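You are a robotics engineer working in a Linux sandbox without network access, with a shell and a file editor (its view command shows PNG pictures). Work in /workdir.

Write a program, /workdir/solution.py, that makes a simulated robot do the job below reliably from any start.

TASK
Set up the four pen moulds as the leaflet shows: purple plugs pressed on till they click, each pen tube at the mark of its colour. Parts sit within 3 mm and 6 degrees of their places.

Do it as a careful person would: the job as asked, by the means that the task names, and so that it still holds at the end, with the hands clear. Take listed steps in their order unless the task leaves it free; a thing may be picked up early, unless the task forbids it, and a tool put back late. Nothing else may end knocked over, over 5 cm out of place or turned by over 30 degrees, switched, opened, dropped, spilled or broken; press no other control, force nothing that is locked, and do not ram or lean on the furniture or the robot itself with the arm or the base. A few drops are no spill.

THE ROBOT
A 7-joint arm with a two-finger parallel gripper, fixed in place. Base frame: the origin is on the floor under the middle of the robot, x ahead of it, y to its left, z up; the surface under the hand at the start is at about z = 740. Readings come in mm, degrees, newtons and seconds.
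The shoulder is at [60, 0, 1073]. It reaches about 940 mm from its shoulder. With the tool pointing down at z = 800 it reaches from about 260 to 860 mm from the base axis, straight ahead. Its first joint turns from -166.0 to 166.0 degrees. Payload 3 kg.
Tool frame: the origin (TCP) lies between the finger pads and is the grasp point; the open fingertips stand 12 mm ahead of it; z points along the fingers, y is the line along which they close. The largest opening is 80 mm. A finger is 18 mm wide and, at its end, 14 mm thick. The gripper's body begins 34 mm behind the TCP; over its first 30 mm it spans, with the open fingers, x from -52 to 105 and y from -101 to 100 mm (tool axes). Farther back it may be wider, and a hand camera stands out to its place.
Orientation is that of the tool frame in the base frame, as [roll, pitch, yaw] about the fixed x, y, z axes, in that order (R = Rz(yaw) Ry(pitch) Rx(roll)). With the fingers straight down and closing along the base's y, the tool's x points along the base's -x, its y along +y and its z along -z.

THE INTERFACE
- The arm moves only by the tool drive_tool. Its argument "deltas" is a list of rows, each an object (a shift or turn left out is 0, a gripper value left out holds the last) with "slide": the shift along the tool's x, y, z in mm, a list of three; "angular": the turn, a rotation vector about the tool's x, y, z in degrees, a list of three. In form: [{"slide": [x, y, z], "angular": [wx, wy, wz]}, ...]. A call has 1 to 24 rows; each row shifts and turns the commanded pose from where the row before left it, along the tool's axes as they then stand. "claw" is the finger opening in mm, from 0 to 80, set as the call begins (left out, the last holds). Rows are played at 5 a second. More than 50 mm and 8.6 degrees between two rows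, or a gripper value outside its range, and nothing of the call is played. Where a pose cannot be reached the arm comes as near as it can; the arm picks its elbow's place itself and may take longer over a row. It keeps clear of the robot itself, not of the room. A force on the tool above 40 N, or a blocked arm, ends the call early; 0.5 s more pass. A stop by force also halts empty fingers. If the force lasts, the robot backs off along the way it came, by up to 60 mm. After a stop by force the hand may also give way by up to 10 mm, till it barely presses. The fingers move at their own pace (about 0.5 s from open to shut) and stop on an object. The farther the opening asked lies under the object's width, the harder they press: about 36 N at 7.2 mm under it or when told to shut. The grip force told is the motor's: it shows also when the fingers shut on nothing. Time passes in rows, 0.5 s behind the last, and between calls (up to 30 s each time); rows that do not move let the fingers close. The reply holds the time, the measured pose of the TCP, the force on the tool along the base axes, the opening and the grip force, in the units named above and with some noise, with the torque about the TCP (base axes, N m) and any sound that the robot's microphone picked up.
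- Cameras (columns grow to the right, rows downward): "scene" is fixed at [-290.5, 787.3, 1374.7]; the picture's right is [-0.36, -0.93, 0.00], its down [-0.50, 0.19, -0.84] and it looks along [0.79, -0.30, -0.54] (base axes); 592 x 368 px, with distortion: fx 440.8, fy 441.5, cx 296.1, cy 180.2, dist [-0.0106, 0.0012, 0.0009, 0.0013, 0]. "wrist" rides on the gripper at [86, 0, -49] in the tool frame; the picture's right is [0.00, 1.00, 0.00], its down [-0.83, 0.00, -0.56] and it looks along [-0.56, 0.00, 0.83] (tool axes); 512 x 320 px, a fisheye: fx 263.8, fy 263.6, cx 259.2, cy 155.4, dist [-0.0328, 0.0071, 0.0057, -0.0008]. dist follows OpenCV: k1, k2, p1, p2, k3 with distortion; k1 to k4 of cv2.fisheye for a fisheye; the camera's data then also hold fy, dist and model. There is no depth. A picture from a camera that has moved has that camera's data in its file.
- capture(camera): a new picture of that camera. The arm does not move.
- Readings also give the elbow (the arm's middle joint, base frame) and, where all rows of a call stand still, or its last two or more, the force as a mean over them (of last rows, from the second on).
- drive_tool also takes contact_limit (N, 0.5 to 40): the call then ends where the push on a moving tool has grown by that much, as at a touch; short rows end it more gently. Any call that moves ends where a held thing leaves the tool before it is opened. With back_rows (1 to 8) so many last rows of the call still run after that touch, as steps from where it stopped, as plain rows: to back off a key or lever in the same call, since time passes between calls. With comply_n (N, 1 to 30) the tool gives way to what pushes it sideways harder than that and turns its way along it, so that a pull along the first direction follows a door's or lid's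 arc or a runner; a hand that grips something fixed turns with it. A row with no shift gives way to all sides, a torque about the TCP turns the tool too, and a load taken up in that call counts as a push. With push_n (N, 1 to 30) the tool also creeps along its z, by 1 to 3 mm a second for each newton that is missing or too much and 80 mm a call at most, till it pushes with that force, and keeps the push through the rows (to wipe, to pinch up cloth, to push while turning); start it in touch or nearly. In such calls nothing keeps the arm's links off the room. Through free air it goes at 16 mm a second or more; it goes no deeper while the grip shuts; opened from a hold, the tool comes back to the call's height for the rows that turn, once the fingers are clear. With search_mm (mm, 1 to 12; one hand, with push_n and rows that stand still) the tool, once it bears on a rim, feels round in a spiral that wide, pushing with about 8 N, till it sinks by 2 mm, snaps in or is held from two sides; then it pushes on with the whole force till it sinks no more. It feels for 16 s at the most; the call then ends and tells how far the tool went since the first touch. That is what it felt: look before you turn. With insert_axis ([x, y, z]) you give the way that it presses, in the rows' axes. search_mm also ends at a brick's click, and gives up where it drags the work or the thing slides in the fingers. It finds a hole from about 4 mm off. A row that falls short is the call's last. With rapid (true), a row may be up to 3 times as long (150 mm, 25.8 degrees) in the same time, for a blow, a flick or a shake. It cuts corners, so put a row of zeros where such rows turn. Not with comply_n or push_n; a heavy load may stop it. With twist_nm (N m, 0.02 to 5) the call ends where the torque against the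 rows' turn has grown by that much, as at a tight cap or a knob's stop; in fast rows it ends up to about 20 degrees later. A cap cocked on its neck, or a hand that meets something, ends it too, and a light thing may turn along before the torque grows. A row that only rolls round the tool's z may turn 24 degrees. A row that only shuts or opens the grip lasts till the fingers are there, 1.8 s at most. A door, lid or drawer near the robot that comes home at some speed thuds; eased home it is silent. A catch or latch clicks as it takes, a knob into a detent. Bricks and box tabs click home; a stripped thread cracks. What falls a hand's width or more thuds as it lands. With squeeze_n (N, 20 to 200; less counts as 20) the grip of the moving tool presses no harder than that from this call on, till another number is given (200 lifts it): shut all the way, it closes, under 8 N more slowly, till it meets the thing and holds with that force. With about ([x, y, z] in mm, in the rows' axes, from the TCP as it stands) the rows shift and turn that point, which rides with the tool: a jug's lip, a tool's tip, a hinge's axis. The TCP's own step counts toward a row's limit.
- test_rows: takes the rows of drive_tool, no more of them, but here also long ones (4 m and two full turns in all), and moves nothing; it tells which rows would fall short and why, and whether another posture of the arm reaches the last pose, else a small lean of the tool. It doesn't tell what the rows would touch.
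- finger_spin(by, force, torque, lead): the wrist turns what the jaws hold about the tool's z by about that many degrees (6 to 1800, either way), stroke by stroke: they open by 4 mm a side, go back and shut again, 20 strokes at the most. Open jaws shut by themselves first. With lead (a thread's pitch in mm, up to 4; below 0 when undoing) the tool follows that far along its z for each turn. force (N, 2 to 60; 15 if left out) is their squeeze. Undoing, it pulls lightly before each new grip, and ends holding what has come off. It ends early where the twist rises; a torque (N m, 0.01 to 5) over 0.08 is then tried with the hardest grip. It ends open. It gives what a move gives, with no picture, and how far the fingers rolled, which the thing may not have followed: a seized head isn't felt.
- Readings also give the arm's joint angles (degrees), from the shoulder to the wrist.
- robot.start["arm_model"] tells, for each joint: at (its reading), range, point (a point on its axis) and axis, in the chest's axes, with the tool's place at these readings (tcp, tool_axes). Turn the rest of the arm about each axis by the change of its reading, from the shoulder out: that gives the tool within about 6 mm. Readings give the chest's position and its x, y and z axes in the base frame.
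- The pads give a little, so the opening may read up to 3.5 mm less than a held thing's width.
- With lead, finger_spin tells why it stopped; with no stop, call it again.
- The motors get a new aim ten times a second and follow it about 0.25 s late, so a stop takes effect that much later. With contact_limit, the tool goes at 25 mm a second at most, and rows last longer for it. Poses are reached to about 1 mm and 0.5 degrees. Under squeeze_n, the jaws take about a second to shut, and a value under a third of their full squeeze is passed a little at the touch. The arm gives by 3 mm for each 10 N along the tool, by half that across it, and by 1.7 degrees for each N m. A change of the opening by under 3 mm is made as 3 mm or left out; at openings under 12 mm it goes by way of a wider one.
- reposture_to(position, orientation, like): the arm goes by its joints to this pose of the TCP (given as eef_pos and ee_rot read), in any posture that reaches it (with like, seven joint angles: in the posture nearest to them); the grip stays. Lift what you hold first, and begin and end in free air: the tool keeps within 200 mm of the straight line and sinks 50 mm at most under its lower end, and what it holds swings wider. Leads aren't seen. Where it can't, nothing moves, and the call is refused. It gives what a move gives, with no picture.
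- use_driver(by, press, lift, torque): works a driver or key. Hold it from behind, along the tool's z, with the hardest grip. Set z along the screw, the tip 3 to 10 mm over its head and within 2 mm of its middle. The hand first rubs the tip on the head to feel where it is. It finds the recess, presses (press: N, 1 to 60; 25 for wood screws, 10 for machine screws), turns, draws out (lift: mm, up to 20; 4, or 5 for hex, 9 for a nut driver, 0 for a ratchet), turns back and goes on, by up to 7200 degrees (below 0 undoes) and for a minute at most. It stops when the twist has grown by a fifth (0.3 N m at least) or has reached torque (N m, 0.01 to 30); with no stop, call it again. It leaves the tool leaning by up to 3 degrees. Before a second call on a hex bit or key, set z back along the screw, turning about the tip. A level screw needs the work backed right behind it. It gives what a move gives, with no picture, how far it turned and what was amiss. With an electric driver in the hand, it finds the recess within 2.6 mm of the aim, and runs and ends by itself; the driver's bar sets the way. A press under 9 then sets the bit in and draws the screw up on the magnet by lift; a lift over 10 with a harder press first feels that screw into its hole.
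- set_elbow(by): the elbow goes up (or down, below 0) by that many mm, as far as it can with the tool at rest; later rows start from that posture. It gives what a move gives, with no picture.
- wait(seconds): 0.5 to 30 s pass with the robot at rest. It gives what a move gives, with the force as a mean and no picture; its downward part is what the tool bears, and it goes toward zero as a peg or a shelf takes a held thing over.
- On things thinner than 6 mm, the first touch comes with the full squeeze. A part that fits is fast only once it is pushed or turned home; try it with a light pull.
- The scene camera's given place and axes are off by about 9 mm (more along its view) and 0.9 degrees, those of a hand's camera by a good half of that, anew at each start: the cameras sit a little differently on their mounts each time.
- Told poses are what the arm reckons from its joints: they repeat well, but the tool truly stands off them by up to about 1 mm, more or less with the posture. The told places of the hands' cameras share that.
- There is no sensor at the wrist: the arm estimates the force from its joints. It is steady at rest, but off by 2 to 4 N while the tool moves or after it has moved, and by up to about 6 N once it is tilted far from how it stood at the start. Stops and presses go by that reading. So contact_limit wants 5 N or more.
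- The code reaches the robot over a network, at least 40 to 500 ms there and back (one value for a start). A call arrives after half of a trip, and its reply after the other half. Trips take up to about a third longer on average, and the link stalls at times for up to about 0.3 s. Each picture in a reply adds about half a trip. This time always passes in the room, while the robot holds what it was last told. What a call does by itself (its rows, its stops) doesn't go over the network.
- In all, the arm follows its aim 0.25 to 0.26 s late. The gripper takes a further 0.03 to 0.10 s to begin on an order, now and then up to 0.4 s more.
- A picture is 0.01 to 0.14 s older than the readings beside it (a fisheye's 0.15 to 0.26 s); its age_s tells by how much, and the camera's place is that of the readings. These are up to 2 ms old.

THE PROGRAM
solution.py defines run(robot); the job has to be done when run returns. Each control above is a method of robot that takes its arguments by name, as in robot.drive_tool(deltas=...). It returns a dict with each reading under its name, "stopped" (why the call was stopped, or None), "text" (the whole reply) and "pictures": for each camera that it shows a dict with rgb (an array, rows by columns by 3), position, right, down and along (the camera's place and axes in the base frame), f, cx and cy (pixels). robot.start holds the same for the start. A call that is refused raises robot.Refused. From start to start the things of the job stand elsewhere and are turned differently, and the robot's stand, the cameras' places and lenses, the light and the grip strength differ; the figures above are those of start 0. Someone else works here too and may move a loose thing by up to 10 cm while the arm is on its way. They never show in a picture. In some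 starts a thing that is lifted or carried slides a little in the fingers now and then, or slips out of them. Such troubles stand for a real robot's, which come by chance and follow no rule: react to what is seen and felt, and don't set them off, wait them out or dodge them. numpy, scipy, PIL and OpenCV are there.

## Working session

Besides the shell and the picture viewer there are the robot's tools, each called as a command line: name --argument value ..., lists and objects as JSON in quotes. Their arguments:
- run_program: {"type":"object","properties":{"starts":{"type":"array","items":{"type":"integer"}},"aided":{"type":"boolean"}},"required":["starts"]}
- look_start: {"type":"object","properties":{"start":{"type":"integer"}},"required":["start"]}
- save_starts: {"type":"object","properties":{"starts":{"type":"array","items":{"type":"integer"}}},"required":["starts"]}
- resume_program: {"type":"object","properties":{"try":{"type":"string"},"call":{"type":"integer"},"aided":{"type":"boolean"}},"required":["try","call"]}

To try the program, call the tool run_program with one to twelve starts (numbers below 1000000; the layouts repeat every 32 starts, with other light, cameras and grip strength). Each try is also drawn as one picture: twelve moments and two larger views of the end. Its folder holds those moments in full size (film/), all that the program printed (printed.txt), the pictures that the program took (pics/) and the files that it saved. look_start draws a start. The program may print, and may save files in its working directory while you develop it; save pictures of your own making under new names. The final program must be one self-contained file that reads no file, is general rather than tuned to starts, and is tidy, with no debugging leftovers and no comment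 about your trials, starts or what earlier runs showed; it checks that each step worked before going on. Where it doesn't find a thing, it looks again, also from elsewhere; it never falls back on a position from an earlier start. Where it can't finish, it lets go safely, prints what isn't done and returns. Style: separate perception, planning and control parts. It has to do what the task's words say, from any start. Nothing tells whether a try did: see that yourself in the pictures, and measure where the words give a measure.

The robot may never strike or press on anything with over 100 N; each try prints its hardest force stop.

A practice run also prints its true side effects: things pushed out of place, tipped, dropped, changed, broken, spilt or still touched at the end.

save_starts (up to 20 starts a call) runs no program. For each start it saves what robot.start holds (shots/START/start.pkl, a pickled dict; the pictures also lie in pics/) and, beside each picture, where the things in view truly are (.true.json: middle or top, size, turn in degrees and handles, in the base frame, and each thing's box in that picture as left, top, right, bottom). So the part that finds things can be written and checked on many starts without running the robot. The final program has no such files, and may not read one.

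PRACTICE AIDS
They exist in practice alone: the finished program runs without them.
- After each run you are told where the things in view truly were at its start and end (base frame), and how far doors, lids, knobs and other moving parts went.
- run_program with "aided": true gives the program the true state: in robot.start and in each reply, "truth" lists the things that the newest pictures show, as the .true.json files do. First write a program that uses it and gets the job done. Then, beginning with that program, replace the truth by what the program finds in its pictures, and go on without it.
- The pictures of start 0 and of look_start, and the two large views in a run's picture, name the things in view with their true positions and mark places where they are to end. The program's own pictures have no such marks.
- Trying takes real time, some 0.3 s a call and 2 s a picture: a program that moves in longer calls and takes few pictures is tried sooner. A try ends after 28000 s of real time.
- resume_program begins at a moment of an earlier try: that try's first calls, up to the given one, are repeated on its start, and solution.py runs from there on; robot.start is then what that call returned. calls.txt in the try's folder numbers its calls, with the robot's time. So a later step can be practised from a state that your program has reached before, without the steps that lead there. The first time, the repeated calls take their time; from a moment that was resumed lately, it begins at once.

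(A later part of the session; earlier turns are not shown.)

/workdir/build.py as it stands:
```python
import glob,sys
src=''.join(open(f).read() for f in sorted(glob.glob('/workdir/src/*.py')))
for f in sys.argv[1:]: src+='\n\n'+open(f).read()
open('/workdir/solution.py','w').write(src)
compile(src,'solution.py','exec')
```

run_program --starts '[78,79,80,81,82,83,84,85,86,87,88,89]' --aided true

```text
start 78: the program ran to its end; ended at 1316 s after 644 calls; force stops 0; side effects: none; picture: runs/032_start78/film.png
truly, at the start (base frame, mm): pen mould base middle [579.0, 338.0, 766.0], turned 40.0 degrees; pen tube middle [315.0, 733.0, 748.0], turned 44.0 degrees; top stopper middle [558.0, 460.0, 764.0], turned -108.0 degrees; clear sleeve middle [912.0, 169.0, 792.0], turned 98.0 degrees; pen tube middle [373.0, 587.0, 782.0], turned 88.0 degrees; top stopper middle [647.0, 289.0, 764.0], turned 152.0 degrees; clear sleeve middle [708.0, 88.0, 755.0], turned 132.0 degrees; pen tube middle [423.0, 592.0, 782.0], turned -134.0 degrees; top stopper middle [710.0, 432.0, 764.0], turned 145.0 degrees; clear sleeve middle [840.0, 48.0, 792.0], turned -28.0 degrees; pen tube middle [353.0, 541.0, 782.0], turned -167.0 degrees; top stopper middle [686.0, 265.0, 764.0], turned 17.0 degrees; clear sleeve middle [894.0, 92.0, 792.0], turned -35.0 degrees; foot plug middle [401.0, 518.0, 769.0], turned -153.0 degrees; foot plug middle [494.0, 425.0, 769.0], turned -93.0 degrees; foot plug middle [472.0, 603.0, 769.0], turned 46.0 degrees
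truly, at the end (base frame, mm): pen mould base middle [578.0, 338.0, 766.0], turned 39.0 degrees; pen tube middle [501.0, 285.0, 821.0], turned -101.0 degrees; top stopper middle [548.0, 323.0, 854.0], turned -25.0 degrees; clear sleeve middle [597.0, 363.0, 824.0], turned 87.0 degrees; pen tube middle [548.0, 323.0, 822.0], turned 82.0 degrees; top stopper middle [500.0, 285.0, 853.0], turned 86.0 degrees; clear sleeve middle [645.0, 402.0, 825.0], turned 73.0 degrees; pen tube middle [597.0, 363.0, 823.0], turned -140.0 degrees; top stopper middle [596.0, 363.0, 855.0], turned -11.0 degrees; clear sleeve middle [501.0, 284.0, 822.0], turned -34.0 degrees; pen tube middle [644.0, 403.0, 824.0], turned 175.0 degrees; top stopper middle [644.0, 402.0, 855.0], turned -20.0 degrees; clear sleeve middle [549.0, 324.0, 823.0], turned -11.0 degrees; foot plug middle [549.0, 324.0, 789.0], turned 125.0 degrees; foot plug middle [501.0, 285.0, 788.0], turned -99.0 degrees; foot plug middle [597.0, 363.0, 790.0], turned 39.0 degrees
Setback: the part has slipped out of the fingers.
Setback: the part has slipped out of the fingers.
All four moulds are set up.
real 1266s cpu 75s sim 1316s calls 644 pics 140

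start 79: the program ran to its end; ended at 918 s after 516 calls; force stops 0; side effects: none; picture: runs/032_start79/film.png
truly, at the start (base frame, mm): pen mould base middle [553.0, 385.0, 767.0], turned 87.0 degrees; pen tube middle [311.0, 683.0, 782.0], turned -146.0 degrees; top stopper middle [830.0, 41.0, 764.0], turned -50.0 degrees; clear sleeve middle [880.0, 255.0, 755.0], turned 137.0 degrees; pen tube middle [321.0, 604.0, 782.0], turned -123.0 degrees; top stopper middle [756.0, 50.0, 764.0], turned -82.0 degrees; clear sleeve middle [612.0, 193.0, 792.0], turned 147.0 degrees; pen tube middle [375.0, 581.0, 782.0], turned 14.0 degrees; top stopper middle [754.0, 294.0, 764.0], turned 92.0 degrees; clear sleeve middle [812.0, 164.0, 792.0], turned 140.0 degrees; pen tube middle [334.0, 576.0, 782.0], turned -45.0 degrees; top stopper middle [781.0, 125.0, 764.0], turned -116.0 degrees; clear sleeve middle [661.0, 159.0, 792.0], turned 8.0 degrees; foot plug middle [330.0, 484.0, 769.0], turned 96.0 degrees; foot plug middle [386.0, 437.0, 769.0], turned 160.0 degrees; foot plug middle [425.0, 610.0, 769.0], turned -41.0 degrees
truly, at the end (base frame, mm): pen mould base middle [553.0, 385.0, 767.0], turned 87.0 degrees; pen tube middle [540.0, 293.0, 824.0], turned -149.0 degrees; top stopper middle [547.0, 417.0, 856.0], turned -53.0 degrees; clear sleeve middle [550.0, 479.0, 825.0], turned -148.0 degrees; pen tube middle [544.0, 355.0, 824.0], turned -127.0 degrees; top stopper middle [540.0, 294.0, 856.0], turned -85.0 degrees; clear sleeve middle [540.0, 293.0, 825.0], turned 100.0 degrees; pen tube middle [547.0, 417.0, 824.0], turned 11.0 degrees; top stopper middle [550.0, 479.0, 856.0], turned 74.0 degrees; clear sleeve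 middle [548.0, 417.0, 825.0], turned 137.0 degrees; pen tube middle [550.0, 479.0, 824.0], turned -123.0 degrees; top stopper middle [543.0, 355.0, 856.0], turned 90.0 degrees; clear sleeve middle [543.0, 355.0, 825.0], turned 5.0 degrees; foot plug middle [544.0, 355.0, 791.0], turned 93.0 degrees; foot plug middle [540.0, 293.0, 791.0], turned 157.0 degrees; foot plug middle [551.0, 479.0, 791.0], turned -44.0 degrees
All four moulds are set up.
real 975s cpu 54s sim 918s calls 516 pics 111

start 80: the program ran to its end; ended at 1042 s after 615 calls; force stops 0; side effects: none; picture: runs/032_start80/film.png
truly, at the start (base frame, mm): pen mould base middle [543.0, -54.0, 766.0], turned 175.0 degrees; pen tube middle [676.0, 355.0, 782.0], turned 138.0 degrees; top stopper middle [624.0, -330.0, 764.0], turned -127.0 degrees; clear sleeve middle [527.0, -224.0, 792.0], turned -91.0 degrees; pen tube middle [601.0, 374.0, 782.0], turned 165.0 degrees; top stopper middle [584.0, -361.0, 764.0], turned 141.0 degrees; clear sleeve middle [756.0, -361.0, 754.0], turned -90.0 degrees; pen tube middle [658.0, 271.0, 782.0], turned -90.0 degrees; top stopper middle [705.0, -241.0, 764.0], turned -112.0 degrees; clear sleeve middle [656.0, -419.0, 792.0], turned 165.0 degrees; pen tube middle [603.0, 304.0, 782.0], turned -99.0 degrees; top stopper middle [511.0, -135.0, 764.0], turned -89.0 degrees; clear sleeve middle [455.0, -340.0, 755.0], turned -90.0 degrees; foot plug middle [464.0, 204.0, 751.0], turned 74.0 degrees; foot plug middle [556.0, 65.0, 769.0], turned -142.0 degrees; foot plug middle [635.0, 223.0, 769.0], turned -78.0 degrees
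truly, at the end (base frame, mm): pen mould base middle [544.0, -54.0, 766.0], turned 175.0 degrees; pen tube middle [635.0, -70.0, 824.0], turned 131.0 degrees; top stopper middle [573.0, -64.0, 855.0], turned -42.0 degrees; clear sleeve middle [635.0, -71.0, 825.0], turned -96.0 degrees; pen tube middle [573.0, -65.0, 823.0], turned 160.0 degrees; top stopper middle [635.0, -70.0, 855.0], turned 45.0 degrees; clear sleeve middle [449.0, -53.0, 822.0], turned 98.0 degrees; pen tube middle [511.0, -59.0, 822.0], turned -96.0 degrees; top stopper middle [511.0, -59.0, 854.0], turned -118.0 degrees; clear sleeve middle [573.0, -65.0, 824.0], turned 159.0 degrees; pen tube middle [449.0, -53.0, 821.0], turned -106.0 degrees; top stopper middle [449.0, -53.0, 853.0], turned 11.0 degrees; clear sleeve middle [511.0, -59.0, 823.0], turned 53.0 degrees; foot plug middle [450.0, -53.0, 788.0], turned -126.0 degrees; foot plug middle [635.0, -70.0, 791.0], turned -148.0 degrees; foot plug middle [512.0, -59.0, 789.0], turned -143.0 degrees
Setback: the part has slipped out of the fingers.
Setback: the part has slipped out of the fingers.
All four moulds are set up.
real 1112s cpu 69s sim 1042s calls 615 pics 134

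start 81: the program ran to its end; ended at 933 s after 561 calls; force stops 0; side effects: none; picture: runs/032_start81/film.png
truly, at the start (base frame, mm): pen mould base middle [625.0, -118.0, 766.0], turned -159.0 degrees; pen tube middle [696.0, 316.0, 782.0], turned 27.0 degrees; top stopper middle [621.0, -408.0, 764.0], turned 53.0 degrees; clear sleeve middle [580.0, -286.0, 792.0], turned 158.0 degrees; pen tube middle [593.0, 257.0, 782.0], turned -133.0 degrees; top stopper middle [743.0, -321.0, 764.0], turned 0.0 degrees; clear sleeve middle [572.0, -376.0, 792.0], turned 55.0 degrees; pen tube middle [713.0, 242.0, 782.0], turned 12.0 degrees; top stopper middle [795.0, -311.0, 752.0], turned 50.0 degrees; clear sleeve middle [555.0, -558.0, 754.0], turned 162.0 degrees; pen tube middle [593.0, 193.0, 782.0], turned 143.0 degrees; top stopper middle [749.0, -504.0, 764.0], turned -3.0 degrees; clear sleeve middle [573.0, -460.0, 792.0], turned -47.0 degrees; foot plug middle [644.0, 155.0, 769.0], turned 0.0 degrees; foot plug middle [649.0, 21.0, 769.0], turned 143.0 degrees; foot plug middle [708.0, 155.0, 769.0], turned 0.0 degrees
truly, at the end (base frame, mm): pen mould base middle [625.0, -118.0, 766.0], turned -158.0 degrees; pen tube middle [714.0, -91.0, 824.0], turned 34.0 degrees; top stopper middle [714.0, -91.0, 856.0], turned 59.0 degrees; clear sleeve middle [714.0, -91.0, 825.0], turned 165.0 degrees; pen tube middle [656.0, -114.0, 823.0], turned -127.0 degrees; top stopper middle [598.0, -137.0, 854.0], turned 6.0 degrees; clear sleeve middle [656.0, -114.0, 824.0], turned 62.0 degrees; pen tube middle [598.0, -137.0, 823.0], turned 19.0 degrees; top stopper middle [656.0, -114.0, 855.0], turned 87.0 degrees; clear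 sleeve middle [541.0, -159.0, 823.0], turned 35.0 degrees; pen tube middle [540.0, -160.0, 822.0], turned 149.0 degrees; top stopper middle [540.0, -159.0, 853.0], turned 18.0 degrees; clear sleeve middle [598.0, -136.0, 824.0], turned -40.0 degrees; foot plug middle [657.0, -114.0, 790.0], turned -98.0 degrees; foot plug middle [714.0, -91.0, 791.0], turned 150.0 degrees; foot plug middle [541.0, -160.0, 789.0], turned -24.0 degrees
All four moulds are set up.
real 1069s cpu 58s sim 933s calls 561 pics 120

start 82: the program ran to its end; ended at 1165 s after 624 calls; force stops 0; side effects: none; picture: runs/032_start82/film.png
truly, at the start (base frame, mm): pen mould base middle [644.0, 388.0, 766.0], turned 38.0 degrees; pen tube middle [380.0, 667.0, 782.0], turned -127.0 degrees; top stopper middle [423.0, 358.0, 748.0], turned -57.0 degrees; clear sleeve middle [861.0, 182.0, 792.0], turned 162.0 degrees; pen tube middle [324.0, 617.0, 782.0], turned 168.0 degrees; top stopper middle [787.0, 151.0, 764.0], turned -164.0 degrees; clear sleeve middle [887.0, 110.0, 792.0], turned 146.0 degrees; pen tube middle [427.0, 656.0, 782.0], turned -47.0 degrees; top stopper middle [607.0, 473.0, 764.0], turned -32.0 degrees; clear sleeve middle [761.0, 91.0, 792.0], turned -148.0 degrees; pen tube middle [364.0, 536.0, 782.0], turned 179.0 degrees; top stopper middle [690.0, 173.0, 764.0], turned -66.0 degrees; clear sleeve middle [672.0, 249.0, 792.0], turned 157.0 degrees; foot plug middle [392.0, 498.0, 769.0], turned 165.0 degrees; foot plug middle [521.0, 447.0, 769.0], turned -54.0 degrees; foot plug middle [445.0, 577.0, 769.0], turned 71.0 degrees
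truly, at the end (base frame, mm): pen mould base middle [644.0, 387.0, 766.0], turned 38.0 degrees; pen tube middle [567.0, 336.0, 824.0], turned 153.0 degrees; top stopper middle [665.0, 413.0, 854.0], turned -47.0 degrees; clear sleeve middle [664.0, 414.0, 824.0], turned -172.0 degrees; pen tube middle [616.0, 375.0, 823.0], turned 163.0 degrees; top stopper middle [713.0, 452.0, 853.0], turned -81.0 degrees; clear sleeve middle [713.0, 452.0, 823.0], turned 175.0 degrees; pen tube middle [664.0, 413.0, 823.0], turned -51.0 degrees; top stopper middle [616.0, 375.0, 855.0], turned 53.0 degrees; clear sleeve middle [616.0, 375.0, 824.0], turned -154.0 degrees; pen tube middle [713.0, 452.0, 822.0], turned 174.0 degrees; top stopper middle [568.0, 337.0, 855.0], turned -130.0 degrees; clear sleeve middle [567.0, 336.0, 825.0], turned 152.0 degrees; foot plug middle [567.0, 336.0, 791.0], turned -109.0 degrees; foot plug middle [615.0, 375.0, 790.0], turned -58.0 degrees; foot plug middle [664.0, 413.0, 790.0], turned 22.0 degrees
Setback: the stopper is not where it was.
Setback: the part has slipped out of the fingers.
Setback: the part has slipped out of the fingers.
All four moulds are set up.
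real 1175s cpu 69s sim 1164s calls 624 pics 136

start 83: the program ran to its end; ended at 1111 s after 631 calls; force stops 0; side effects: none; picture: runs/032_start83/film.png
truly, at the start (base frame, mm): pen mould base middle [520.0, 297.0, 767.0], turned -27.0 degrees; pen tube middle [327.0, 678.0, 782.0], turned -45.0 degrees; top stopper middle [852.0, 44.0, 747.0], turned -131.0 degrees; clear sleeve middle [889.0, 32.0, 755.0], turned 37.0 degrees; pen tube middle [249.0, 561.0, 782.0], turned -104.0 degrees; top stopper middle [617.0, 144.0, 747.0], turned 138.0 degrees; clear sleeve middle [758.0, 119.0, 792.0], turned -158.0 degrees; pen tube middle [343.0, 632.0, 782.0], turned 99.0 degrees; top stopper middle [694.0, 428.0, 752.0], turned 70.0 degrees; clear sleeve middle [840.0, 223.0, 792.0], turned -139.0 degrees; pen tube middle [316.0, 516.0, 782.0], turned -65.0 degrees; top stopper middle [789.0, 277.0, 764.0], turned 170.0 degrees; clear sleeve middle [831.0, 128.0, 792.0], turned -161.0 degrees; foot plug middle [306.0, 427.0, 752.0], turned -90.0 degrees; foot plug middle [397.0, 432.0, 769.0], turned -149.0 degrees; foot plug middle [405.0, 565.0, 769.0], turned 102.0 degrees
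truly, at the end (base frame, mm): pen mould base middle [520.0, 297.0, 767.0], turned -27.0 degrees; pen tube middle [441.0, 347.0, 824.0], turned -87.0 degrees; top stopper middle [607.0, 262.0, 856.0], turned -149.0 degrees; clear sleeve middle [607.0, 262.0, 825.0], turned -176.0 degrees; pen tube middle [497.0, 318.0, 824.0], turned -147.0 degrees; top stopper middle [552.0, 290.0, 856.0], turned -77.0 degrees; clear sleeve middle [552.0, 290.0, 825.0], turned 160.0 degrees; pen tube middle [552.0, 290.0, 824.0], turned 42.0 degrees; top stopper middle [441.0, 347.0, 856.0], turned 28.0 degrees; clear sleeve middle [497.0, 319.0, 825.0], turned 148.0 degrees; pen tube middle [607.0, 262.0, 824.0], turned -107.0 degrees; top stopper middle [497.0, 319.0, 856.0], turned 8.0 degrees; clear sleeve middle [442.0, 347.0, 825.0], turned 156.0 degrees; foot plug middle [607.0, 262.0, 791.0], turned 56.0 degrees; foot plug middle [441.0, 347.0, 791.0], turned 138.0 degrees; foot plug middle [496.0, 318.0, 791.0], turned 53.0 degrees
Setback: the plug is not where it was.
All four moulds are set up.
real 1122s cpu 74s sim 1111s calls 631 pics 141

start 84: the program ran to its end; ended at 979 s after 540 calls; force stops 0; side effects: none; picture: runs/032_start84/film.png
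truly, at the start (base frame, mm): pen mould base middle [555.0, 396.0, 766.0], turned 50.0 degrees; pen tube middle [264.0, 748.0, 782.0], turned -125.0 degrees; top stopper middle [719.0, 155.0, 764.0], turned -41.0 degrees; clear sleeve middle [712.0, 208.0, 792.0], turned 168.0 degrees; pen tube middle [144.0, 719.0, 748.0], turned -128.0 degrees; top stopper middle [751.0, 127.0, 764.0], turned -55.0 degrees; clear sleeve middle [813.0, 191.0, 792.0], turned -92.0 degrees; pen tube middle [317.0, 719.0, 782.0], turned 92.0 degrees; top stopper middle [559.0, 519.0, 764.0], turned 171.0 degrees; clear sleeve middle [641.0, 279.0, 792.0], turned 122.0 degrees; pen tube middle [267.0, 698.0, 782.0], turned -119.0 degrees; top stopper middle [781.0, 161.0, 764.0], turned 152.0 degrees; clear sleeve middle [862.0, 228.0, 792.0], turned -71.0 degrees; foot plug middle [301.0, 601.0, 769.0], turned -38.0 degrees; foot plug middle [374.0, 482.0, 769.0], turned 172.0 degrees; foot plug middle [382.0, 658.0, 769.0], turned -93.0 degrees
truly, at the end (base frame, mm): pen mould base middle [556.0, 397.0, 766.0], turned 50.0 degrees; pen tube middle [489.0, 330.0, 822.0], turned -134.0 degrees; top stopper middle [489.0, 330.0, 853.0], turned 98.0 degrees; clear sleeve middle [529.0, 378.0, 824.0], turned 158.0 degrees; pen tube middle [529.0, 378.0, 823.0], turned -116.0 degrees; top stopper middle [529.0, 378.0, 854.0], turned -65.0 degrees; clear sleeve middle [569.0, 425.0, 824.0], turned -87.0 degrees; pen tube middle [569.0, 425.0, 823.0], turned 96.0 degrees; top stopper middle [569.0, 425.0, 855.0], turned -110.0 degrees; clear sleeve middle [490.0, 330.0, 823.0], turned 111.0 degrees; pen tube middle [609.0, 473.0, 824.0], turned -115.0 degrees; top stopper middle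 [608.0, 473.0, 855.0], turned 96.0 degrees; clear sleeve middle [609.0, 473.0, 825.0], turned -96.0 degrees; foot plug middle [490.0, 330.0, 789.0], turned -48.0 degrees; foot plug middle [609.0, 473.0, 791.0], turned 176.0 degrees; foot plug middle [529.0, 378.0, 790.0], turned -164.0 degrees
All four moulds are set up.
real 1059s cpu 55s sim 978s calls 540 pics 118

start 85: the program ran to its end; ended at 959 s after 580 calls; force stops 0; side effects: none; picture: runs/032_start85/film.png
truly, at the start (base frame, mm): pen mould base middle [531.0, 8.0, 767.0], turned -90.0 degrees; pen tube middle [560.0, 458.0, 748.0], turned 178.0 degrees; top stopper middle [650.0, -341.0, 764.0], turned 7.0 degrees; clear sleeve middle [499.0, -192.0, 792.0], turned 169.0 degrees; pen tube middle [518.0, 407.0, 782.0], turned 151.0 degrees; top stopper middle [459.0, -21.0, 764.0], turned 9.0 degrees; clear sleeve middle [569.0, -463.0, 755.0], turned 177.0 degrees; pen tube middle [589.0, 354.0, 782.0], turned 112.0 degrees; top stopper middle [672.0, -38.0, 752.0], turned -64.0 degrees; clear sleeve middle [638.0, -224.0, 792.0], turned 131.0 degrees; pen tube middle [461.0, 305.0, 782.0], turned -61.0 degrees; top stopper middle [651.0, -464.0, 747.0], turned -4.0 degrees; clear sleeve middle [608.0, -369.0, 792.0], turned -90.0 degrees; foot plug middle [541.0, 271.0, 769.0], turned 172.0 degrees; foot plug middle [474.0, 206.0, 769.0], turned 88.0 degrees; foot plug middle [624.0, 277.0, 769.0], turned -4.0 degrees
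truly, at the end (base frame, mm): pen mould base middle [531.0, 8.0, 767.0], turned -90.0 degrees; pen tube middle [539.0, 101.0, 824.0], turned 106.0 degrees; top stopper middle [539.0, 39.0, 856.0], turned 21.0 degrees; clear sleeve middle [539.0, -23.0, 825.0], turned 109.0 degrees; pen tube middle [540.0, 40.0, 824.0], turned -164.0 degrees; top stopper middle [539.0, 102.0, 856.0], turned 54.0 degrees; clear sleeve middle [539.0, -84.0, 825.0], turned -173.0 degrees; pen tube middle [539.0, -23.0, 824.0], turned 66.0 degrees; top stopper middle [539.0, -23.0, 856.0], turned -124.0 degrees; clear sleeve middle [539.0, 101.0, 825.0], turned 176.0 degrees; pen tube middle [540.0, -85.0, 824.0], turned -106.0 degrees; top stopper middle [539.0, -85.0, 856.0], turned 22.0 degrees; clear sleeve middle [539.0, 39.0, 825.0], turned -45.0 degrees; foot plug middle [539.0, 39.0, 791.0], turned -158.0 degrees; foot plug middle [539.0, 101.0, 791.0], turned 88.0 degrees; foot plug middle [539.0, -85.0, 791.0], turned -109.0 degrees
Setback: the part has slipped out of the fingers.
Setback: the part has slipped out of the fingers.
All four moulds are set up.
real 991s cpu 62s sim 959s calls 580 pics 128

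start 86: the program ran to its end; ended at 1026 s after 564 calls; force stops 0; side effects: none; picture: runs/032_start86/film.png
truly, at the start (base frame, mm): pen mould base middle [594.0, -271.0, 767.0], turned -146.0 degrees; pen tube middle [597.0, 234.0, 782.0], turned 137.0 degrees; top stopper middle [504.0, -518.0, 752.0], turned -74.0 degrees; clear sleeve middle [454.0, -493.0, 755.0], turned -85.0 degrees; pen tube middle [533.0, 284.0, 748.0], turned 0.0 degrees; top stopper middle [553.0, -445.0, 764.0], turned -168.0 degrees; clear sleeve middle [651.0, -551.0, 792.0], turned 47.0 degrees; pen tube middle [598.0, 165.0, 782.0], turned -31.0 degrees; top stopper middle [697.0, -110.0, 764.0], turned -107.0 degrees; clear sleeve middle [458.0, -565.0, 755.0], turned -89.0 degrees; pen tube middle [522.0, 180.0, 782.0], turned 67.0 degrees; top stopper middle [543.0, -91.0, 764.0], turned 22.0 degrees; clear sleeve middle [709.0, -414.0, 792.0], turned 175.0 degrees; foot plug middle [577.0, 89.0, 769.0], turned 104.0 degrees; foot plug middle [527.0, -35.0, 769.0], turned 91.0 degrees; foot plug middle [653.0, 82.0, 769.0], turned -88.0 degrees
truly, at the end (base frame, mm): pen mould base middle [594.0, -271.0, 767.0], turned -146.0 degrees; pen tube middle [676.0, -227.0, 824.0], turned 141.0 degrees; top stopper middle [522.0, -329.0, 856.0], turned -175.0 degrees; clear sleeve middle [573.0, -295.0, 825.0], turned -171.0 degrees; pen tube middle [625.0, -261.0, 824.0], turned 94.0 degrees; top stopper middle [574.0, -295.0, 856.0], turned 152.0 degrees; clear sleeve middle [625.0, -261.0, 825.0], turned 50.0 degrees; pen tube middle [573.0, -295.0, 824.0], turned -27.0 degrees; top stopper middle [625.0, -261.0, 856.0], turned -133.0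 degrees; clear sleeve middle [521.0, -330.0, 825.0], turned 173.0 degrees; pen tube middle [522.0, -329.0, 824.0], turned 73.0 degrees; top stopper middle [677.0, -226.0, 856.0], turned 26.0 degrees; clear sleeve middle [677.0, -227.0, 825.0], turned 179.0 degrees; foot plug middle [625.0, -261.0, 791.0], turned 48.0 degrees; foot plug middle [676.0, -227.0, 791.0], turned 96.0 degrees; foot plug middle [573.0, -295.0, 791.0], turned -84.0 degrees
All four moulds are set up.
real 1095s cpu 57s sim 1026s calls 564 pics 123

start 87: the program ran to its end; ended at 1010 s after 553 calls; force stops 0; side effects: none; picture: runs/032_start87/film.png
truly, at the start (base frame, mm): pen mould base middle [517.0, -107.0, 765.0], turned 168.0 degrees; pen tube middle [639.0, 277.0, 782.0], turned 118.0 degrees; top stopper middle [546.0, -520.0, 764.0], turned 3.0 degrees; clear sleeve middle [576.0, -218.0, 792.0], turned 119.0 degrees; pen tube middle [529.0, 308.0, 748.0], turned 1.0 degrees; top stopper middle [514.0, -466.0, 764.0], turned 154.0 degrees; clear sleeve middle [586.0, -541.0, 792.0], turned -93.0 degrees; pen tube middle [637.0, 199.0, 782.0], turned -75.0 degrees; top stopper middle [743.0, -354.0, 752.0], turned 153.0 degrees; clear sleeve middle [440.0, -394.0, 754.0], turned 85.0 degrees; pen tube middle [475.0, 204.0, 748.0], turned 90.0 degrees; top stopper middle [695.0, -389.0, 764.0], turned 114.0 degrees; clear sleeve middle [556.0, -349.0, 792.0], turned 157.0 degrees; foot plug middle [568.0, 112.0, 769.0], turned -13.0 degrees; foot plug middle [594.0, 41.0, 769.0], turned 0.0 degrees; foot plug middle [658.0, 105.0, 769.0], turned 0.0 degrees
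truly, at the end (base frame, mm): pen mould base middle [518.0, -107.0, 765.0], turned 168.0 degrees; pen tube middle [606.0, -134.0, 824.0], turned 106.0 degrees; top stopper middle [545.0, -121.0, 854.0], turned -159.0 degrees; clear sleeve middle [606.0, -133.0, 825.0], turned 62.0 degrees; pen tube middle [546.0, -121.0, 823.0], turned -146.0 degrees; top stopper middle [605.0, -134.0, 855.0], turned 52.0 degrees; clear sleeve middle [485.0, -108.0, 823.0], turned -105.0 degrees; pen tube middle [485.0, -109.0, 822.0], turned -86.0 degrees; top stopper middle [424.0, -96.0, 852.0], turned 141.0 degrees; clear sleeve middle [424.0, -96.0, 822.0], turned 123.0 degrees; pen tube middle [424.0, -96.0, 821.0], turned 33.0 degrees; top stopper middle [485.0, -108.0, 853.0], turned 103.0 degrees; clear sleeve middle [545.0, -121.0, 824.0], turned 145.0 degrees; foot plug middle [607.0, -134.0, 791.0], turned 5.0 degrees; foot plug middle [546.0, -121.0, 790.0], turned -12.0 degrees; foot plug middle [485.0, -109.0, 789.0], turned -57.0 degrees
All four moulds are set up.
real 1057s cpu 56s sim 1009s calls 553 pics 121

start 88: the program ran to its end; ended at 997 s after 573 calls; force stops 0; side effects: none; picture: runs/032_start88/film.png
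truly, at the start (base frame, mm): pen mould base middle [545.0, -55.0, 767.0], turned 89.0 degrees; pen tube middle [654.0, 387.0, 770.0], turned 105.0 degrees; top stopper middle [522.0, -294.0, 764.0], turned 101.0 degrees; clear sleeve middle [517.0, -237.0, 792.0], turned -78.0 degrees; pen tube middle [594.0, 335.0, 782.0], turned -90.0 degrees; top stopper middle [693.0, -310.0, 764.0], turned 155.0 degrees; clear sleeve middle [528.0, -460.0, 792.0], turned -172.0 degrees; pen tube middle [622.0, 294.0, 782.0], turned -110.0 degrees; top stopper middle [660.0, -8.0, 764.0], turned 12.0 degrees; clear sleeve middle [661.0, -407.0, 792.0], turned 56.0 degrees; pen tube middle [519.0, 317.0, 782.0], turned -134.0 degrees; top stopper middle [585.0, -434.0, 764.0], turned -148.0 degrees; clear sleeve middle [602.0, -321.0, 792.0], turned 15.0 degrees; foot plug middle [444.0, 201.0, 752.0], turned -171.0 degrees; foot plug middle [594.0, 141.0, 769.0], turned 0.0 degrees; foot plug middle [658.0, 205.0, 769.0], turned 0.0 degrees
truly, at the end (base frame, mm): pen mould base middle [545.0, -55.0, 767.0], turned 89.0 degrees; pen tube middle [537.0, -147.0, 824.0], turned 60.0 degrees; top stopper middle [538.0, -86.0, 856.0], turned -170.0 degrees; clear sleeve middle [538.0, -24.0, 825.0], turned 178.0 degrees; pen tube middle [537.0, -86.0, 824.0], turned 150.0 degrees; top stopper middle [538.0, -24.0, 856.0], turned 94.0 degrees; clear sleeve middle [536.0, -148.0, 825.0], turned 142.0 degrees; pen tube middle [538.0, -24.0, 824.0], turned -154.0 degrees; top stopper middle [537.0, -147.0, 856.0], turned -63.0 degrees; clear sleeve middle [537.0, -86.0, 825.0], turned 10.0 degrees; pen tube middle [539.0, 38.0, 824.0], turned -90.0 degrees; top stopper middle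 [539.0, 38.0, 856.0], turned 17.0 degrees; clear sleeve middle [539.0, 39.0, 825.0], turned 59.0 degrees; foot plug middle [538.0, 38.0, 791.0], turned 79.0 degrees; foot plug middle [536.0, -148.0, 791.0], turned -46.0 degrees; foot plug middle [538.0, -24.0, 791.0], turned -52.0 degrees
Setback: the plug is not where it was.
All four moulds are set up.
real 1069s cpu 65s sim 997s calls 573 pics 124

start 89: the program ran to its end; ended at 1633 s after 1085 calls; force stops 0; side effects: pm sleeve1 on the floor; picture: runs/032_start89/film.png
truly, at the start (base frame, mm): pen mould base middle [655.0, 80.0, 766.0], turned 3.0 degrees; pen tube middle [747.0, 362.0, 782.0], turned -69.0 degrees; top stopper middle [808.0, -224.0, 764.0], turned 144.0 degrees; clear sleeve middle [628.0, -363.0, 792.0], turned 140.0 degrees; pen tube middle [711.0, 367.0, 782.0], turned 123.0 degrees; top stopper middle [683.0, -2.0, 764.0], turned -78.0 degrees; clear sleeve middle [617.0, -205.0, 792.0], turned -26.0 degrees; pen tube middle [761.0, 325.0, 782.0], turned -114.0 degrees; top stopper middle [779.0, -82.0, 764.0], turned -70.0 degrees; clear sleeve middle [692.0, -316.0, 792.0], turned -117.0 degrees; pen tube middle [683.0, 324.0, 782.0], turned -88.0 degrees; top stopper middle [742.0, -2.0, 764.0], turned 19.0 degrees; clear sleeve middle [644.0, -142.0, 792.0], turned 48.0 degrees; foot plug middle [597.0, 295.0, 769.0], turned -70.0 degrees; foot plug middle [645.0, 227.0, 769.0], turned -59.0 degrees; foot plug middle [745.0, 252.0, 769.0], turned 50.0 degrees
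truly, at the end (base frame, mm): pen mould base middle [655.0, 80.0, 766.0], turned 3.0 degrees; top stopper middle [747.0, 92.0, 855.0], turned 144.0 degrees; clear sleeve middle [623.0, 86.0, 823.0], turned 140.0 degrees; pen tube middle [622.0, 86.0, 822.0], turned 123.0 degrees; clear sleeve middle [315.0, -289.0, 15.0], turned 145.0 degrees; pen tube middle [685.0, 89.0, 823.0], turned 170.0 degrees; top stopper middle [685.0, 88.0, 855.0], turned -70.0 degrees; clear sleeve middle [684.0, 89.0, 824.0], turned -116.0 degrees; pen tube middle [747.0, 92.0, 824.0], turned -88.0 degrees; top stopper middle [622.0, 86.0, 854.0], turned -42.0 degrees; foot plug middle [561.0, 83.0, 789.0], turned -70.0 degrees; foot plug middle [623.0, 86.0, 789.0], turned -73.0 degrees; foot plug middle [747.0, 92.0, 791.0], turned -25.0 degrees; foot plug middle [685.0, 89.0, 790.0], turned -56.0 degrees; black work board middle [706.0, 11.0, 752.0], turned -88.0 degrees
Setback: the part has slipped out of the fingers.
Setback: no sleeve could be taken.
Setback: no sleeve could be taken.
Setback: no sleeve could be taken.
Setback: no sleeve could be taken.
Setback: no sleeve could be taken.
Setback: no sleeve could be taken.
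Setback: no sleeve could be taken.
Setback: no sleeve could be taken.
Setback: no sleeve could be taken.
Not done: blue mould: sleeve
real 1506s cpu 163s sim 1633s calls 1085 pics 298
```

```bash
cd /workdir; grep -n -B9 -A8 "slipped" runs/032_start89/log.txt | cut -c1-200; echo; for r in runs/032_*; do grep -B2 "slipped" $r/log.txt | grep -v "^--" | cut -c1-150 | grep -v TROUBLE | tail -4 | grep -v stopped | sed "s/^/${r:14}/"; done
```

```text
189-  635 c416    height v87 stopper 0 -0.9 3
190-  635 c416    height v87 stopper 1 -0.6 3
191-  635 c416 TASK sleeve tilt 0 at [ -96. -213.] r650 -> 0 slant 0 lean 0/0 cost 0.0+0.0+-0.0 open 39
192-  647 c422    again v89 sleeve 1.47 [ 0.2  0.3 -0.2] tilt 0 err [-0.1  0.  -0.4] tilt 0
193-  650 c424    settle [ 0.3 -0.1  0.5] aim [0. 0. 0.]
194-  653 c425    feel [ 0.9  0.3 -0.2] F [0.8 1.9 2. ] ang 0.3
195-  655 c426    gap 29.0
196-  660 c428    stopped: stopped in row 13: the held thing left the tool; the commanded pose is now the measured one [-0.4, 1.1, 1.4] 0.0
197-  660 c428     heard: thud [-0.4, 1.1, 1.4]
198:  660 c428 TROUBLE the part has slipped out of the fingers
199-  663 c429     heard: thud [-0.1, 2.4, 0.6]
200-  672 c437    again v92 sleeve 0.08 [76.3 61.8  0.3] tilt 0 err [49.3 -1.2 -0.1] tilt 0
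201-  716 c470    base v103 [-0.1  0.  -0.2 -0.  -0.2  0.1] 0.94 816
202-  716 c470    base v103 [-0.1  4.  -0.2 -0.  -0.2  0.1] 0.94 813
203-  716 c470    base v103 [-0.1 -3.9 -0.3 -0.  -0.2  0.1] 0.94 804
204-  716 c470 STOCK v103 sl1.23 sl0.81 sl0.62
205-  750 c494 STOCK v111 sl1.12 sl0.98 sl0.86
206-  750 c494 TASK sleeve tilt 0 at [ -67. -151.] r659 -> 0 slant 0 lean 0/0 cost 0.0+0.0+-0.0 open 39

78  398 c210    gap 15.1
78 1161 c572     heard: thud [0.7, 0.4, -1.4]
80  870 c518     heard: thud [-1.8, 0.4, -0.4]
80  952 c561    gap 28.3
82 1031 c551    gap 28.4
82 1072 c572     heard: thud [-1.3, 0.9, -0.1]
85  213 c130     heard: thud [1.6, -0.2, -1.1]
85  484 c289     heard: thud [0.7, -0.2, -0.4]
89  660 c428     heard: thud [-0.4, 1.1, 1.4]
```

```bash
cd /workdir && cat > t83.py <<'EOF'
# every slip in the logs: kind, where it was taken, the row, what followed
import glob,re
for f in sorted(glob.glob('runs/0[1-3]*/log.txt')):
    L=open(f).read().splitlines(); task=None
    for i,l in enumerate(L):
        if ' TASK ' in l: task=l
        if 'TROUBLE the part has slipped' in l and task:
            j=max(k for k in range(i) if '   gap ' in L[k]); c=lambda s:int(s.split()[1][1:])
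            row=re.search(r'row (\d+)',' '.join(L[i-3:i])); m=re.search(r'TASK (.*) tilt (\d+) at (\[.*\]) r\d+ -> (\S+) slant (\S+)',task)
            nxt=next((x for x in L[i:] if 'again' in x),''); n=re.search(r'again v\d+ (.*?) ([\d.]+) (\[.*?\])',nxt)
            print(f[5:-8],m and m.groups(),'calls after grip',c(l)-c(L[j]),'row',row and row.group(1),'| next',n and n.groups()[1:])
EOF
python3 t83.py | sed "s/[(),']//g; s/  */ /g; s/calls after grip/c/" | tail -62; sed -n '426,430p' runs/032_start89/calls.txt | cut -c1-260
```

```text
016_start30 yellow tube 0 [-50. 344.] 1 0 c 4 row 7 | next 0.34 [ 79.9 -105. -0. ]
016_start30 stopper 0 [ -96. -347.] 1 0 c 1 row 9 | next 1.04 [-24.2 -5.7 -16.8]
018_start11 sleeve 89 [-158. -52.] 2 75 c 1 row 9 | next 0.75 [ 9.9 15.1 -0.4]
018_start3 green tube 0 [ 74. 290.] 2 0 c 1 row 9 | next 1.08 [ 3. -4.9 0.3]
018_start3 stopper 0 [ -22. -396.] 2 0 c 2 row 3 | next 0.98 [-14.5 45.1 -0.4]
018_start3 sleeve 0 [ 59. -316.] None -15 c 2 row 7 | next 0.24 [ -68.4 -107.6 -25. ]
018_start7 plug 0 [ 34. 238.] 1 0 c 1 row 8 | next 0.87 [-0.7 0.6 -0.1]
018_start7 sleeve 0 [ -70. -366.] 0 0 c 2 row 7 | next 0.06 [ 22.8 125.9 -0.1]
020_start10 blue tube 0 [-81. 318.] 3 0 c 1 row 9 | next 0.64 [-1.2 -1.3 0.2]
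020_start10 yellow tube 89 [ 36. 451.] None -89 c 2 row 9 | next 0.81 [-13.2 -38.7 6.9]
020_start10 stopper 0 [ -82. -395.] 1 0 c 1 row 6 | next 1.13 [ 0.1 0.7 -0.2]
020_start14 sleeve 0 [ -18. -413.] 1 -15 c 1 row 6 | next 1.07 [1.2 0.8 0.1]
020_start15 yellow tube 0 [ -2. 342.] 1 0 c 2 row 11 | next 0.00 [-0.5 0.4 0.1]
020_start15 sleeve 0 [ 34. -316.] 2 0 c 1 row 5 | next 1.46 [ 0.7 0.3 -0.6]
020_start9 stopper 0 [ 109. -277.] 3 -30 c 1 row 9 | next 1.04 [41.3 35. -4.4]
023_start10 stopper 0 [ 9. -338.] 3 15 c 1 row 8 | next 1.21 [-15.6 7.1 -4.7]
023_start10 sleeve 89 [-163. -207.] 2 -52 c 1 row 7 | next 0.82 [ 8.8 22.3 -0. ]
023_start21 yellow tube 0 [-38. 400.] 1 0 c 1 row 9 | next 1.13 [ 1. -0.5 0. ]
023_start21 sleeve 0 [-43. 239.] 1 0 c 2 row 5 | next 1.12 [ 17.3 -64.7 -0.3]
023_start21 sleeve 0 [-27. 175.] 1 0 c 1 row 9 | next 0.99 [ 0.8 1.5 -0.3]
023_start21 sleeve 89 [ 12. -471.] 3 -52 c 1 row 9 | next 0.87 [ 12.5 -42.3 0.1]
023_start22 plug 0 [-39. 255.] 1 0 c 1 row 7 | next 0.97 [-0.7 0.4 0.5]
023_start22 stopper 0 [ -59. -278.] 2 0 c 2 row 4 | next 1.18 [ 6.1 28.9 0.1]
023_start22 sleeve 0 [ 40. -384.] 1 -15 c 1 row 6 | next 1.02 [-0.8 -1.6 0.1]
023_start23 sleeve 0 [ -20. -399.] 1 0 c 2 row 12 | next 0.14 [ 85.8 116.2 -15.6]
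023_start26 stopper 0 [ 139. -212.] 1 0 c 2 row 11 | next 0.34 [100.5 35.6 -4.6]
023_start26 stopper 0 [ 79. -79.] 3 0 c 1 row 9 | next 1.01 [-0. -0. -0.1]
023_start27 plug 0 [ 27. 236.] 2 0 c 1 row 9 | next 1.03 [-0.4 -0.3 -0.1]
023_start27 stopper 0 [ 97. -317.] 3 -30 c 1 row 7 | next 0.94 [0.6 0.4 0.3]
023_start28 blue tube 0 [-35. 361.] 3 0 c 2 row 14 | next 0.00 [-0.8 -0.5 0.1]
023_start29 plug 0 [ -2. 223.] 1 0 c 1 row 6 | next 0.98 [-0. 0.4 -0.2]
023_start29 stopper 90 [-154. -274.] 3 90 c 12 row None | next 0.00 [0.4 1.2 0. ]
024_start29 sleeve 0 [ 94. -283.] 2 0 c 2 row 6 | next 0.95 [-8.8 59.6 -0.7]
024_start37 sleeve 0 [ -72. -261.] 2 0 c 2 row 4 | next 0.75 [-52.5 50.9 -31.1]
024_start39 plug 32 [-115. 211.] 2 0 c 1 row 9 | next 1.16 [-54.9 -62.7 -11.3]
024_start39 sleeve 0 [ 13. -345.] 1 0 c 2 row 6 | next 1.28 [-0.3 84.3 11.5]
024_start41 stopper 0 [ -44. -170.] 2 -15 c 2 row 4 | next 1.24 [17.7 44.3 -4.5]
024_start41 sleeve 0 [ -58. -262.] 0 0 c 1 row 7 | next 1.32 [-2.6 2.2 -0.2]
025_start47 plug 0 [ 52. 183.] 2 0 c 1 row 9 | next 1.03 [-1.1 0.4 0.1]
025_start47 stopper 0 [ -40. -415.] 2 0 c 1 row 9 | next 1.20 [-0.3 1.4 -0.1]
025_start51 plug 0 [ 47. 141.] 3 0 c 2 row 5 | next 0.96 [ 35.6 -60. 0.1]
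025_start51 blue tube 0 [-71. 271.] 3 0 c 1 row 6 | next 0.96 [ 2.1 -2.1 0.2]
025_start53 sleeve 0 [ 52. -377.] 2 0 c 2 row 16 | next 0.06 [86.2 54.9 -0.4]
026_start55 sleeve 0 [-30. -76.] 0 0 c 1 row 9 | next 1.38 [-0.9 -1.7 -0.1]
026_start61 sleeve 0 [ -77. -222.] 1 0 c 1 row 6 | next 1.20 [ 0.3 -2. -0.3]
026_start61 sleeve 0 [ 94. -283.] 2 0 c 2 row 10 | next 0.60 [ 32.2 98. -31. ]
026_start65 sleeve 0 [ 91. -307.] 2 0 c 2 row 13 | next 0.21 [130.4 109.9 -11.7]
026_start65 sleeve 89 [-145. -247.] 3 -59 c 2 row 15 | next 0.85 [-76.1 -41.1 0.5]
028_start69 stopper 90 [ 155. -223.] 3 82 c 1 row 9 | next 0.86 [ 73. -58.1 4.9]
032_start78 blue tube 0 [-76. 289.] 3 0 c 1 row 6 | next 0.92 [-1. 0.1 0.1]
032_start78 sleeve 0 [ 50. -371.] 2 -30 c 2 row 10 | next 1.00 [-63.1 51. 0.1]
032_start80 sleeve 89 [-151. -297.] 2 -52 c 1 row 9 | next 0.74 [-53.6 99. -0.2]
032_start80 sleeve 89 [ 150. -319.] 3 75 c 1 row 7 | next 0.53 [-7.9 -2.6 5.3]
032_start82 sleeve 0 [ 21. -400.] 3 -15 c 1 row 6 | next 1.10 [-0.2 -1.5 -0.3]
032_start82 sleeve 0 [ 21. -400.] 3 -15 c 2 row 4 | next 0.88 [-11.9 41.6 -0.3]
032_start85 plug 0 [ 58. 116.] 2 0 c 2 row 3 | next 0.99 [-1.8 -9.1 -0.1]
032_start85 red tube 89 [ 3. 450.] 0 75 c 1 row 9 | next 0.86 [-1.1 -0.3 0.5]
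032_start89 sleeve 0 [ -96. -213.] 0 0 c 2 row 13 | next 0.08 [76.3 61.8 0.3]
426 654.6 s drive_tool
427 656.9 s drive_tool
428 660.3 s drive_tool
429 663.1 s drive_tool
430 664.2 s wait
```

```bash
cd /workdir && python3 build.py && cp solution.py final_v2.py && mkdir -p bak/src_v2 && cp src/* bak/src_v2/ && python3 unused.py; awk 'length>120' solution.py; grep -nE "open\(|pickle|truth|import (os|sys|time)|start[0-9]|debug" solution.py; diff final_v1.py solution.py | grep '^>' | cut -c3- | sed -n '14,50p'; wc -l solution.py
```

```text
unused ['run']
contour {'full'}
contour {'full'}
contour {'full'}


    """The board with its low wooden fixtures, the base, the parts, and the clutter behind them."""
        self.leaflet = self.piles = self.clutter = None
        self.map_clutter(views)
        """Find the leaflet and the piles behind the board, and map their heights."""
        self.leaflet = fit_leaflet(foot.shifted((2.5 - BOARD_HEIGHT) * UP), views)
        if match > 0.5:
            depth, aside, _ = np.moveaxis(foot.to_local(self.room.points()), -1, 0)
            piles &= (depth > 40) | (depth < -15) | (np.abs(aside) > LEAFLET_HALF + 15)
        self.piles = piles * (self.table + (PILE_HEIGHT if match > 0.5 else LEAFLET_HEIGHT))
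        self.clutter = self.clutter_at(self.room.points())

    def clutter_at(self, points):
        """The height of the leaflet or of a pile at each point; zero where there is neither."""
        face, (away, along, _) = self.leaflet.p - 1.5 * self.leaflet.R[:, 0], self.leaflet.R.T
        height = face[2] - (points - face)[..., :2] @ away[:2] / away[2]
        under = (height > self.table + 2) & (np.abs((points - face) @ along) < LEAFLET_HALF + 4)
        height = np.where(under, np.minimum(height, self.table + LEAFLET_HEIGHT), 0)
        return np.maximum(height, self.piles[self.room.index(points)]).astype(np.float32)

    def behind_leaflet(self, points):
        depth, aside, _ = np.moveaxis(self.leaflet.to_local(points), -1, 0)
        return (depth > -3) & (np.abs(aside) < LEAFLET_HALF + 3)
        sheet, hem = (view.covered_by(rays, self.leaflet, (-1, -LEAFLET_HALF - 2, -2), (3, LEAFLET_HALF + 2, top))
                      for top in (LEAFLET_HEIGHT + 35, 35))
        free = (view.clear > 0) & (paints(view).max(2) < 0.3) & ~on_base & ~sheet
        clutter = ndimage.binary_dilation(clutter, iterations=4) | sheet
        known = np.dstack([view.clear * ~marks] * 4 + [view.clear] + [on_board | on_table | clutter & ~hem] * 2)
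        return total / (weight + 0.25 * min(len(self.views) / 4, 1)) * ~self.scene.behind_leaflet(middles)
def shows(scene, views, part, pose):
    """Whether the latest picture with a free sight of a pose shows a loose part there, by its colour or its edges."""
    others = [other for other in scene.parts if other is not part]

    def in_sight(view):
        nearer = [other for other in others if not other.shape.clear
                  and view.scale_at(other.pose.p) > view.scale_at(pose.p)]
2423 solution.py
```

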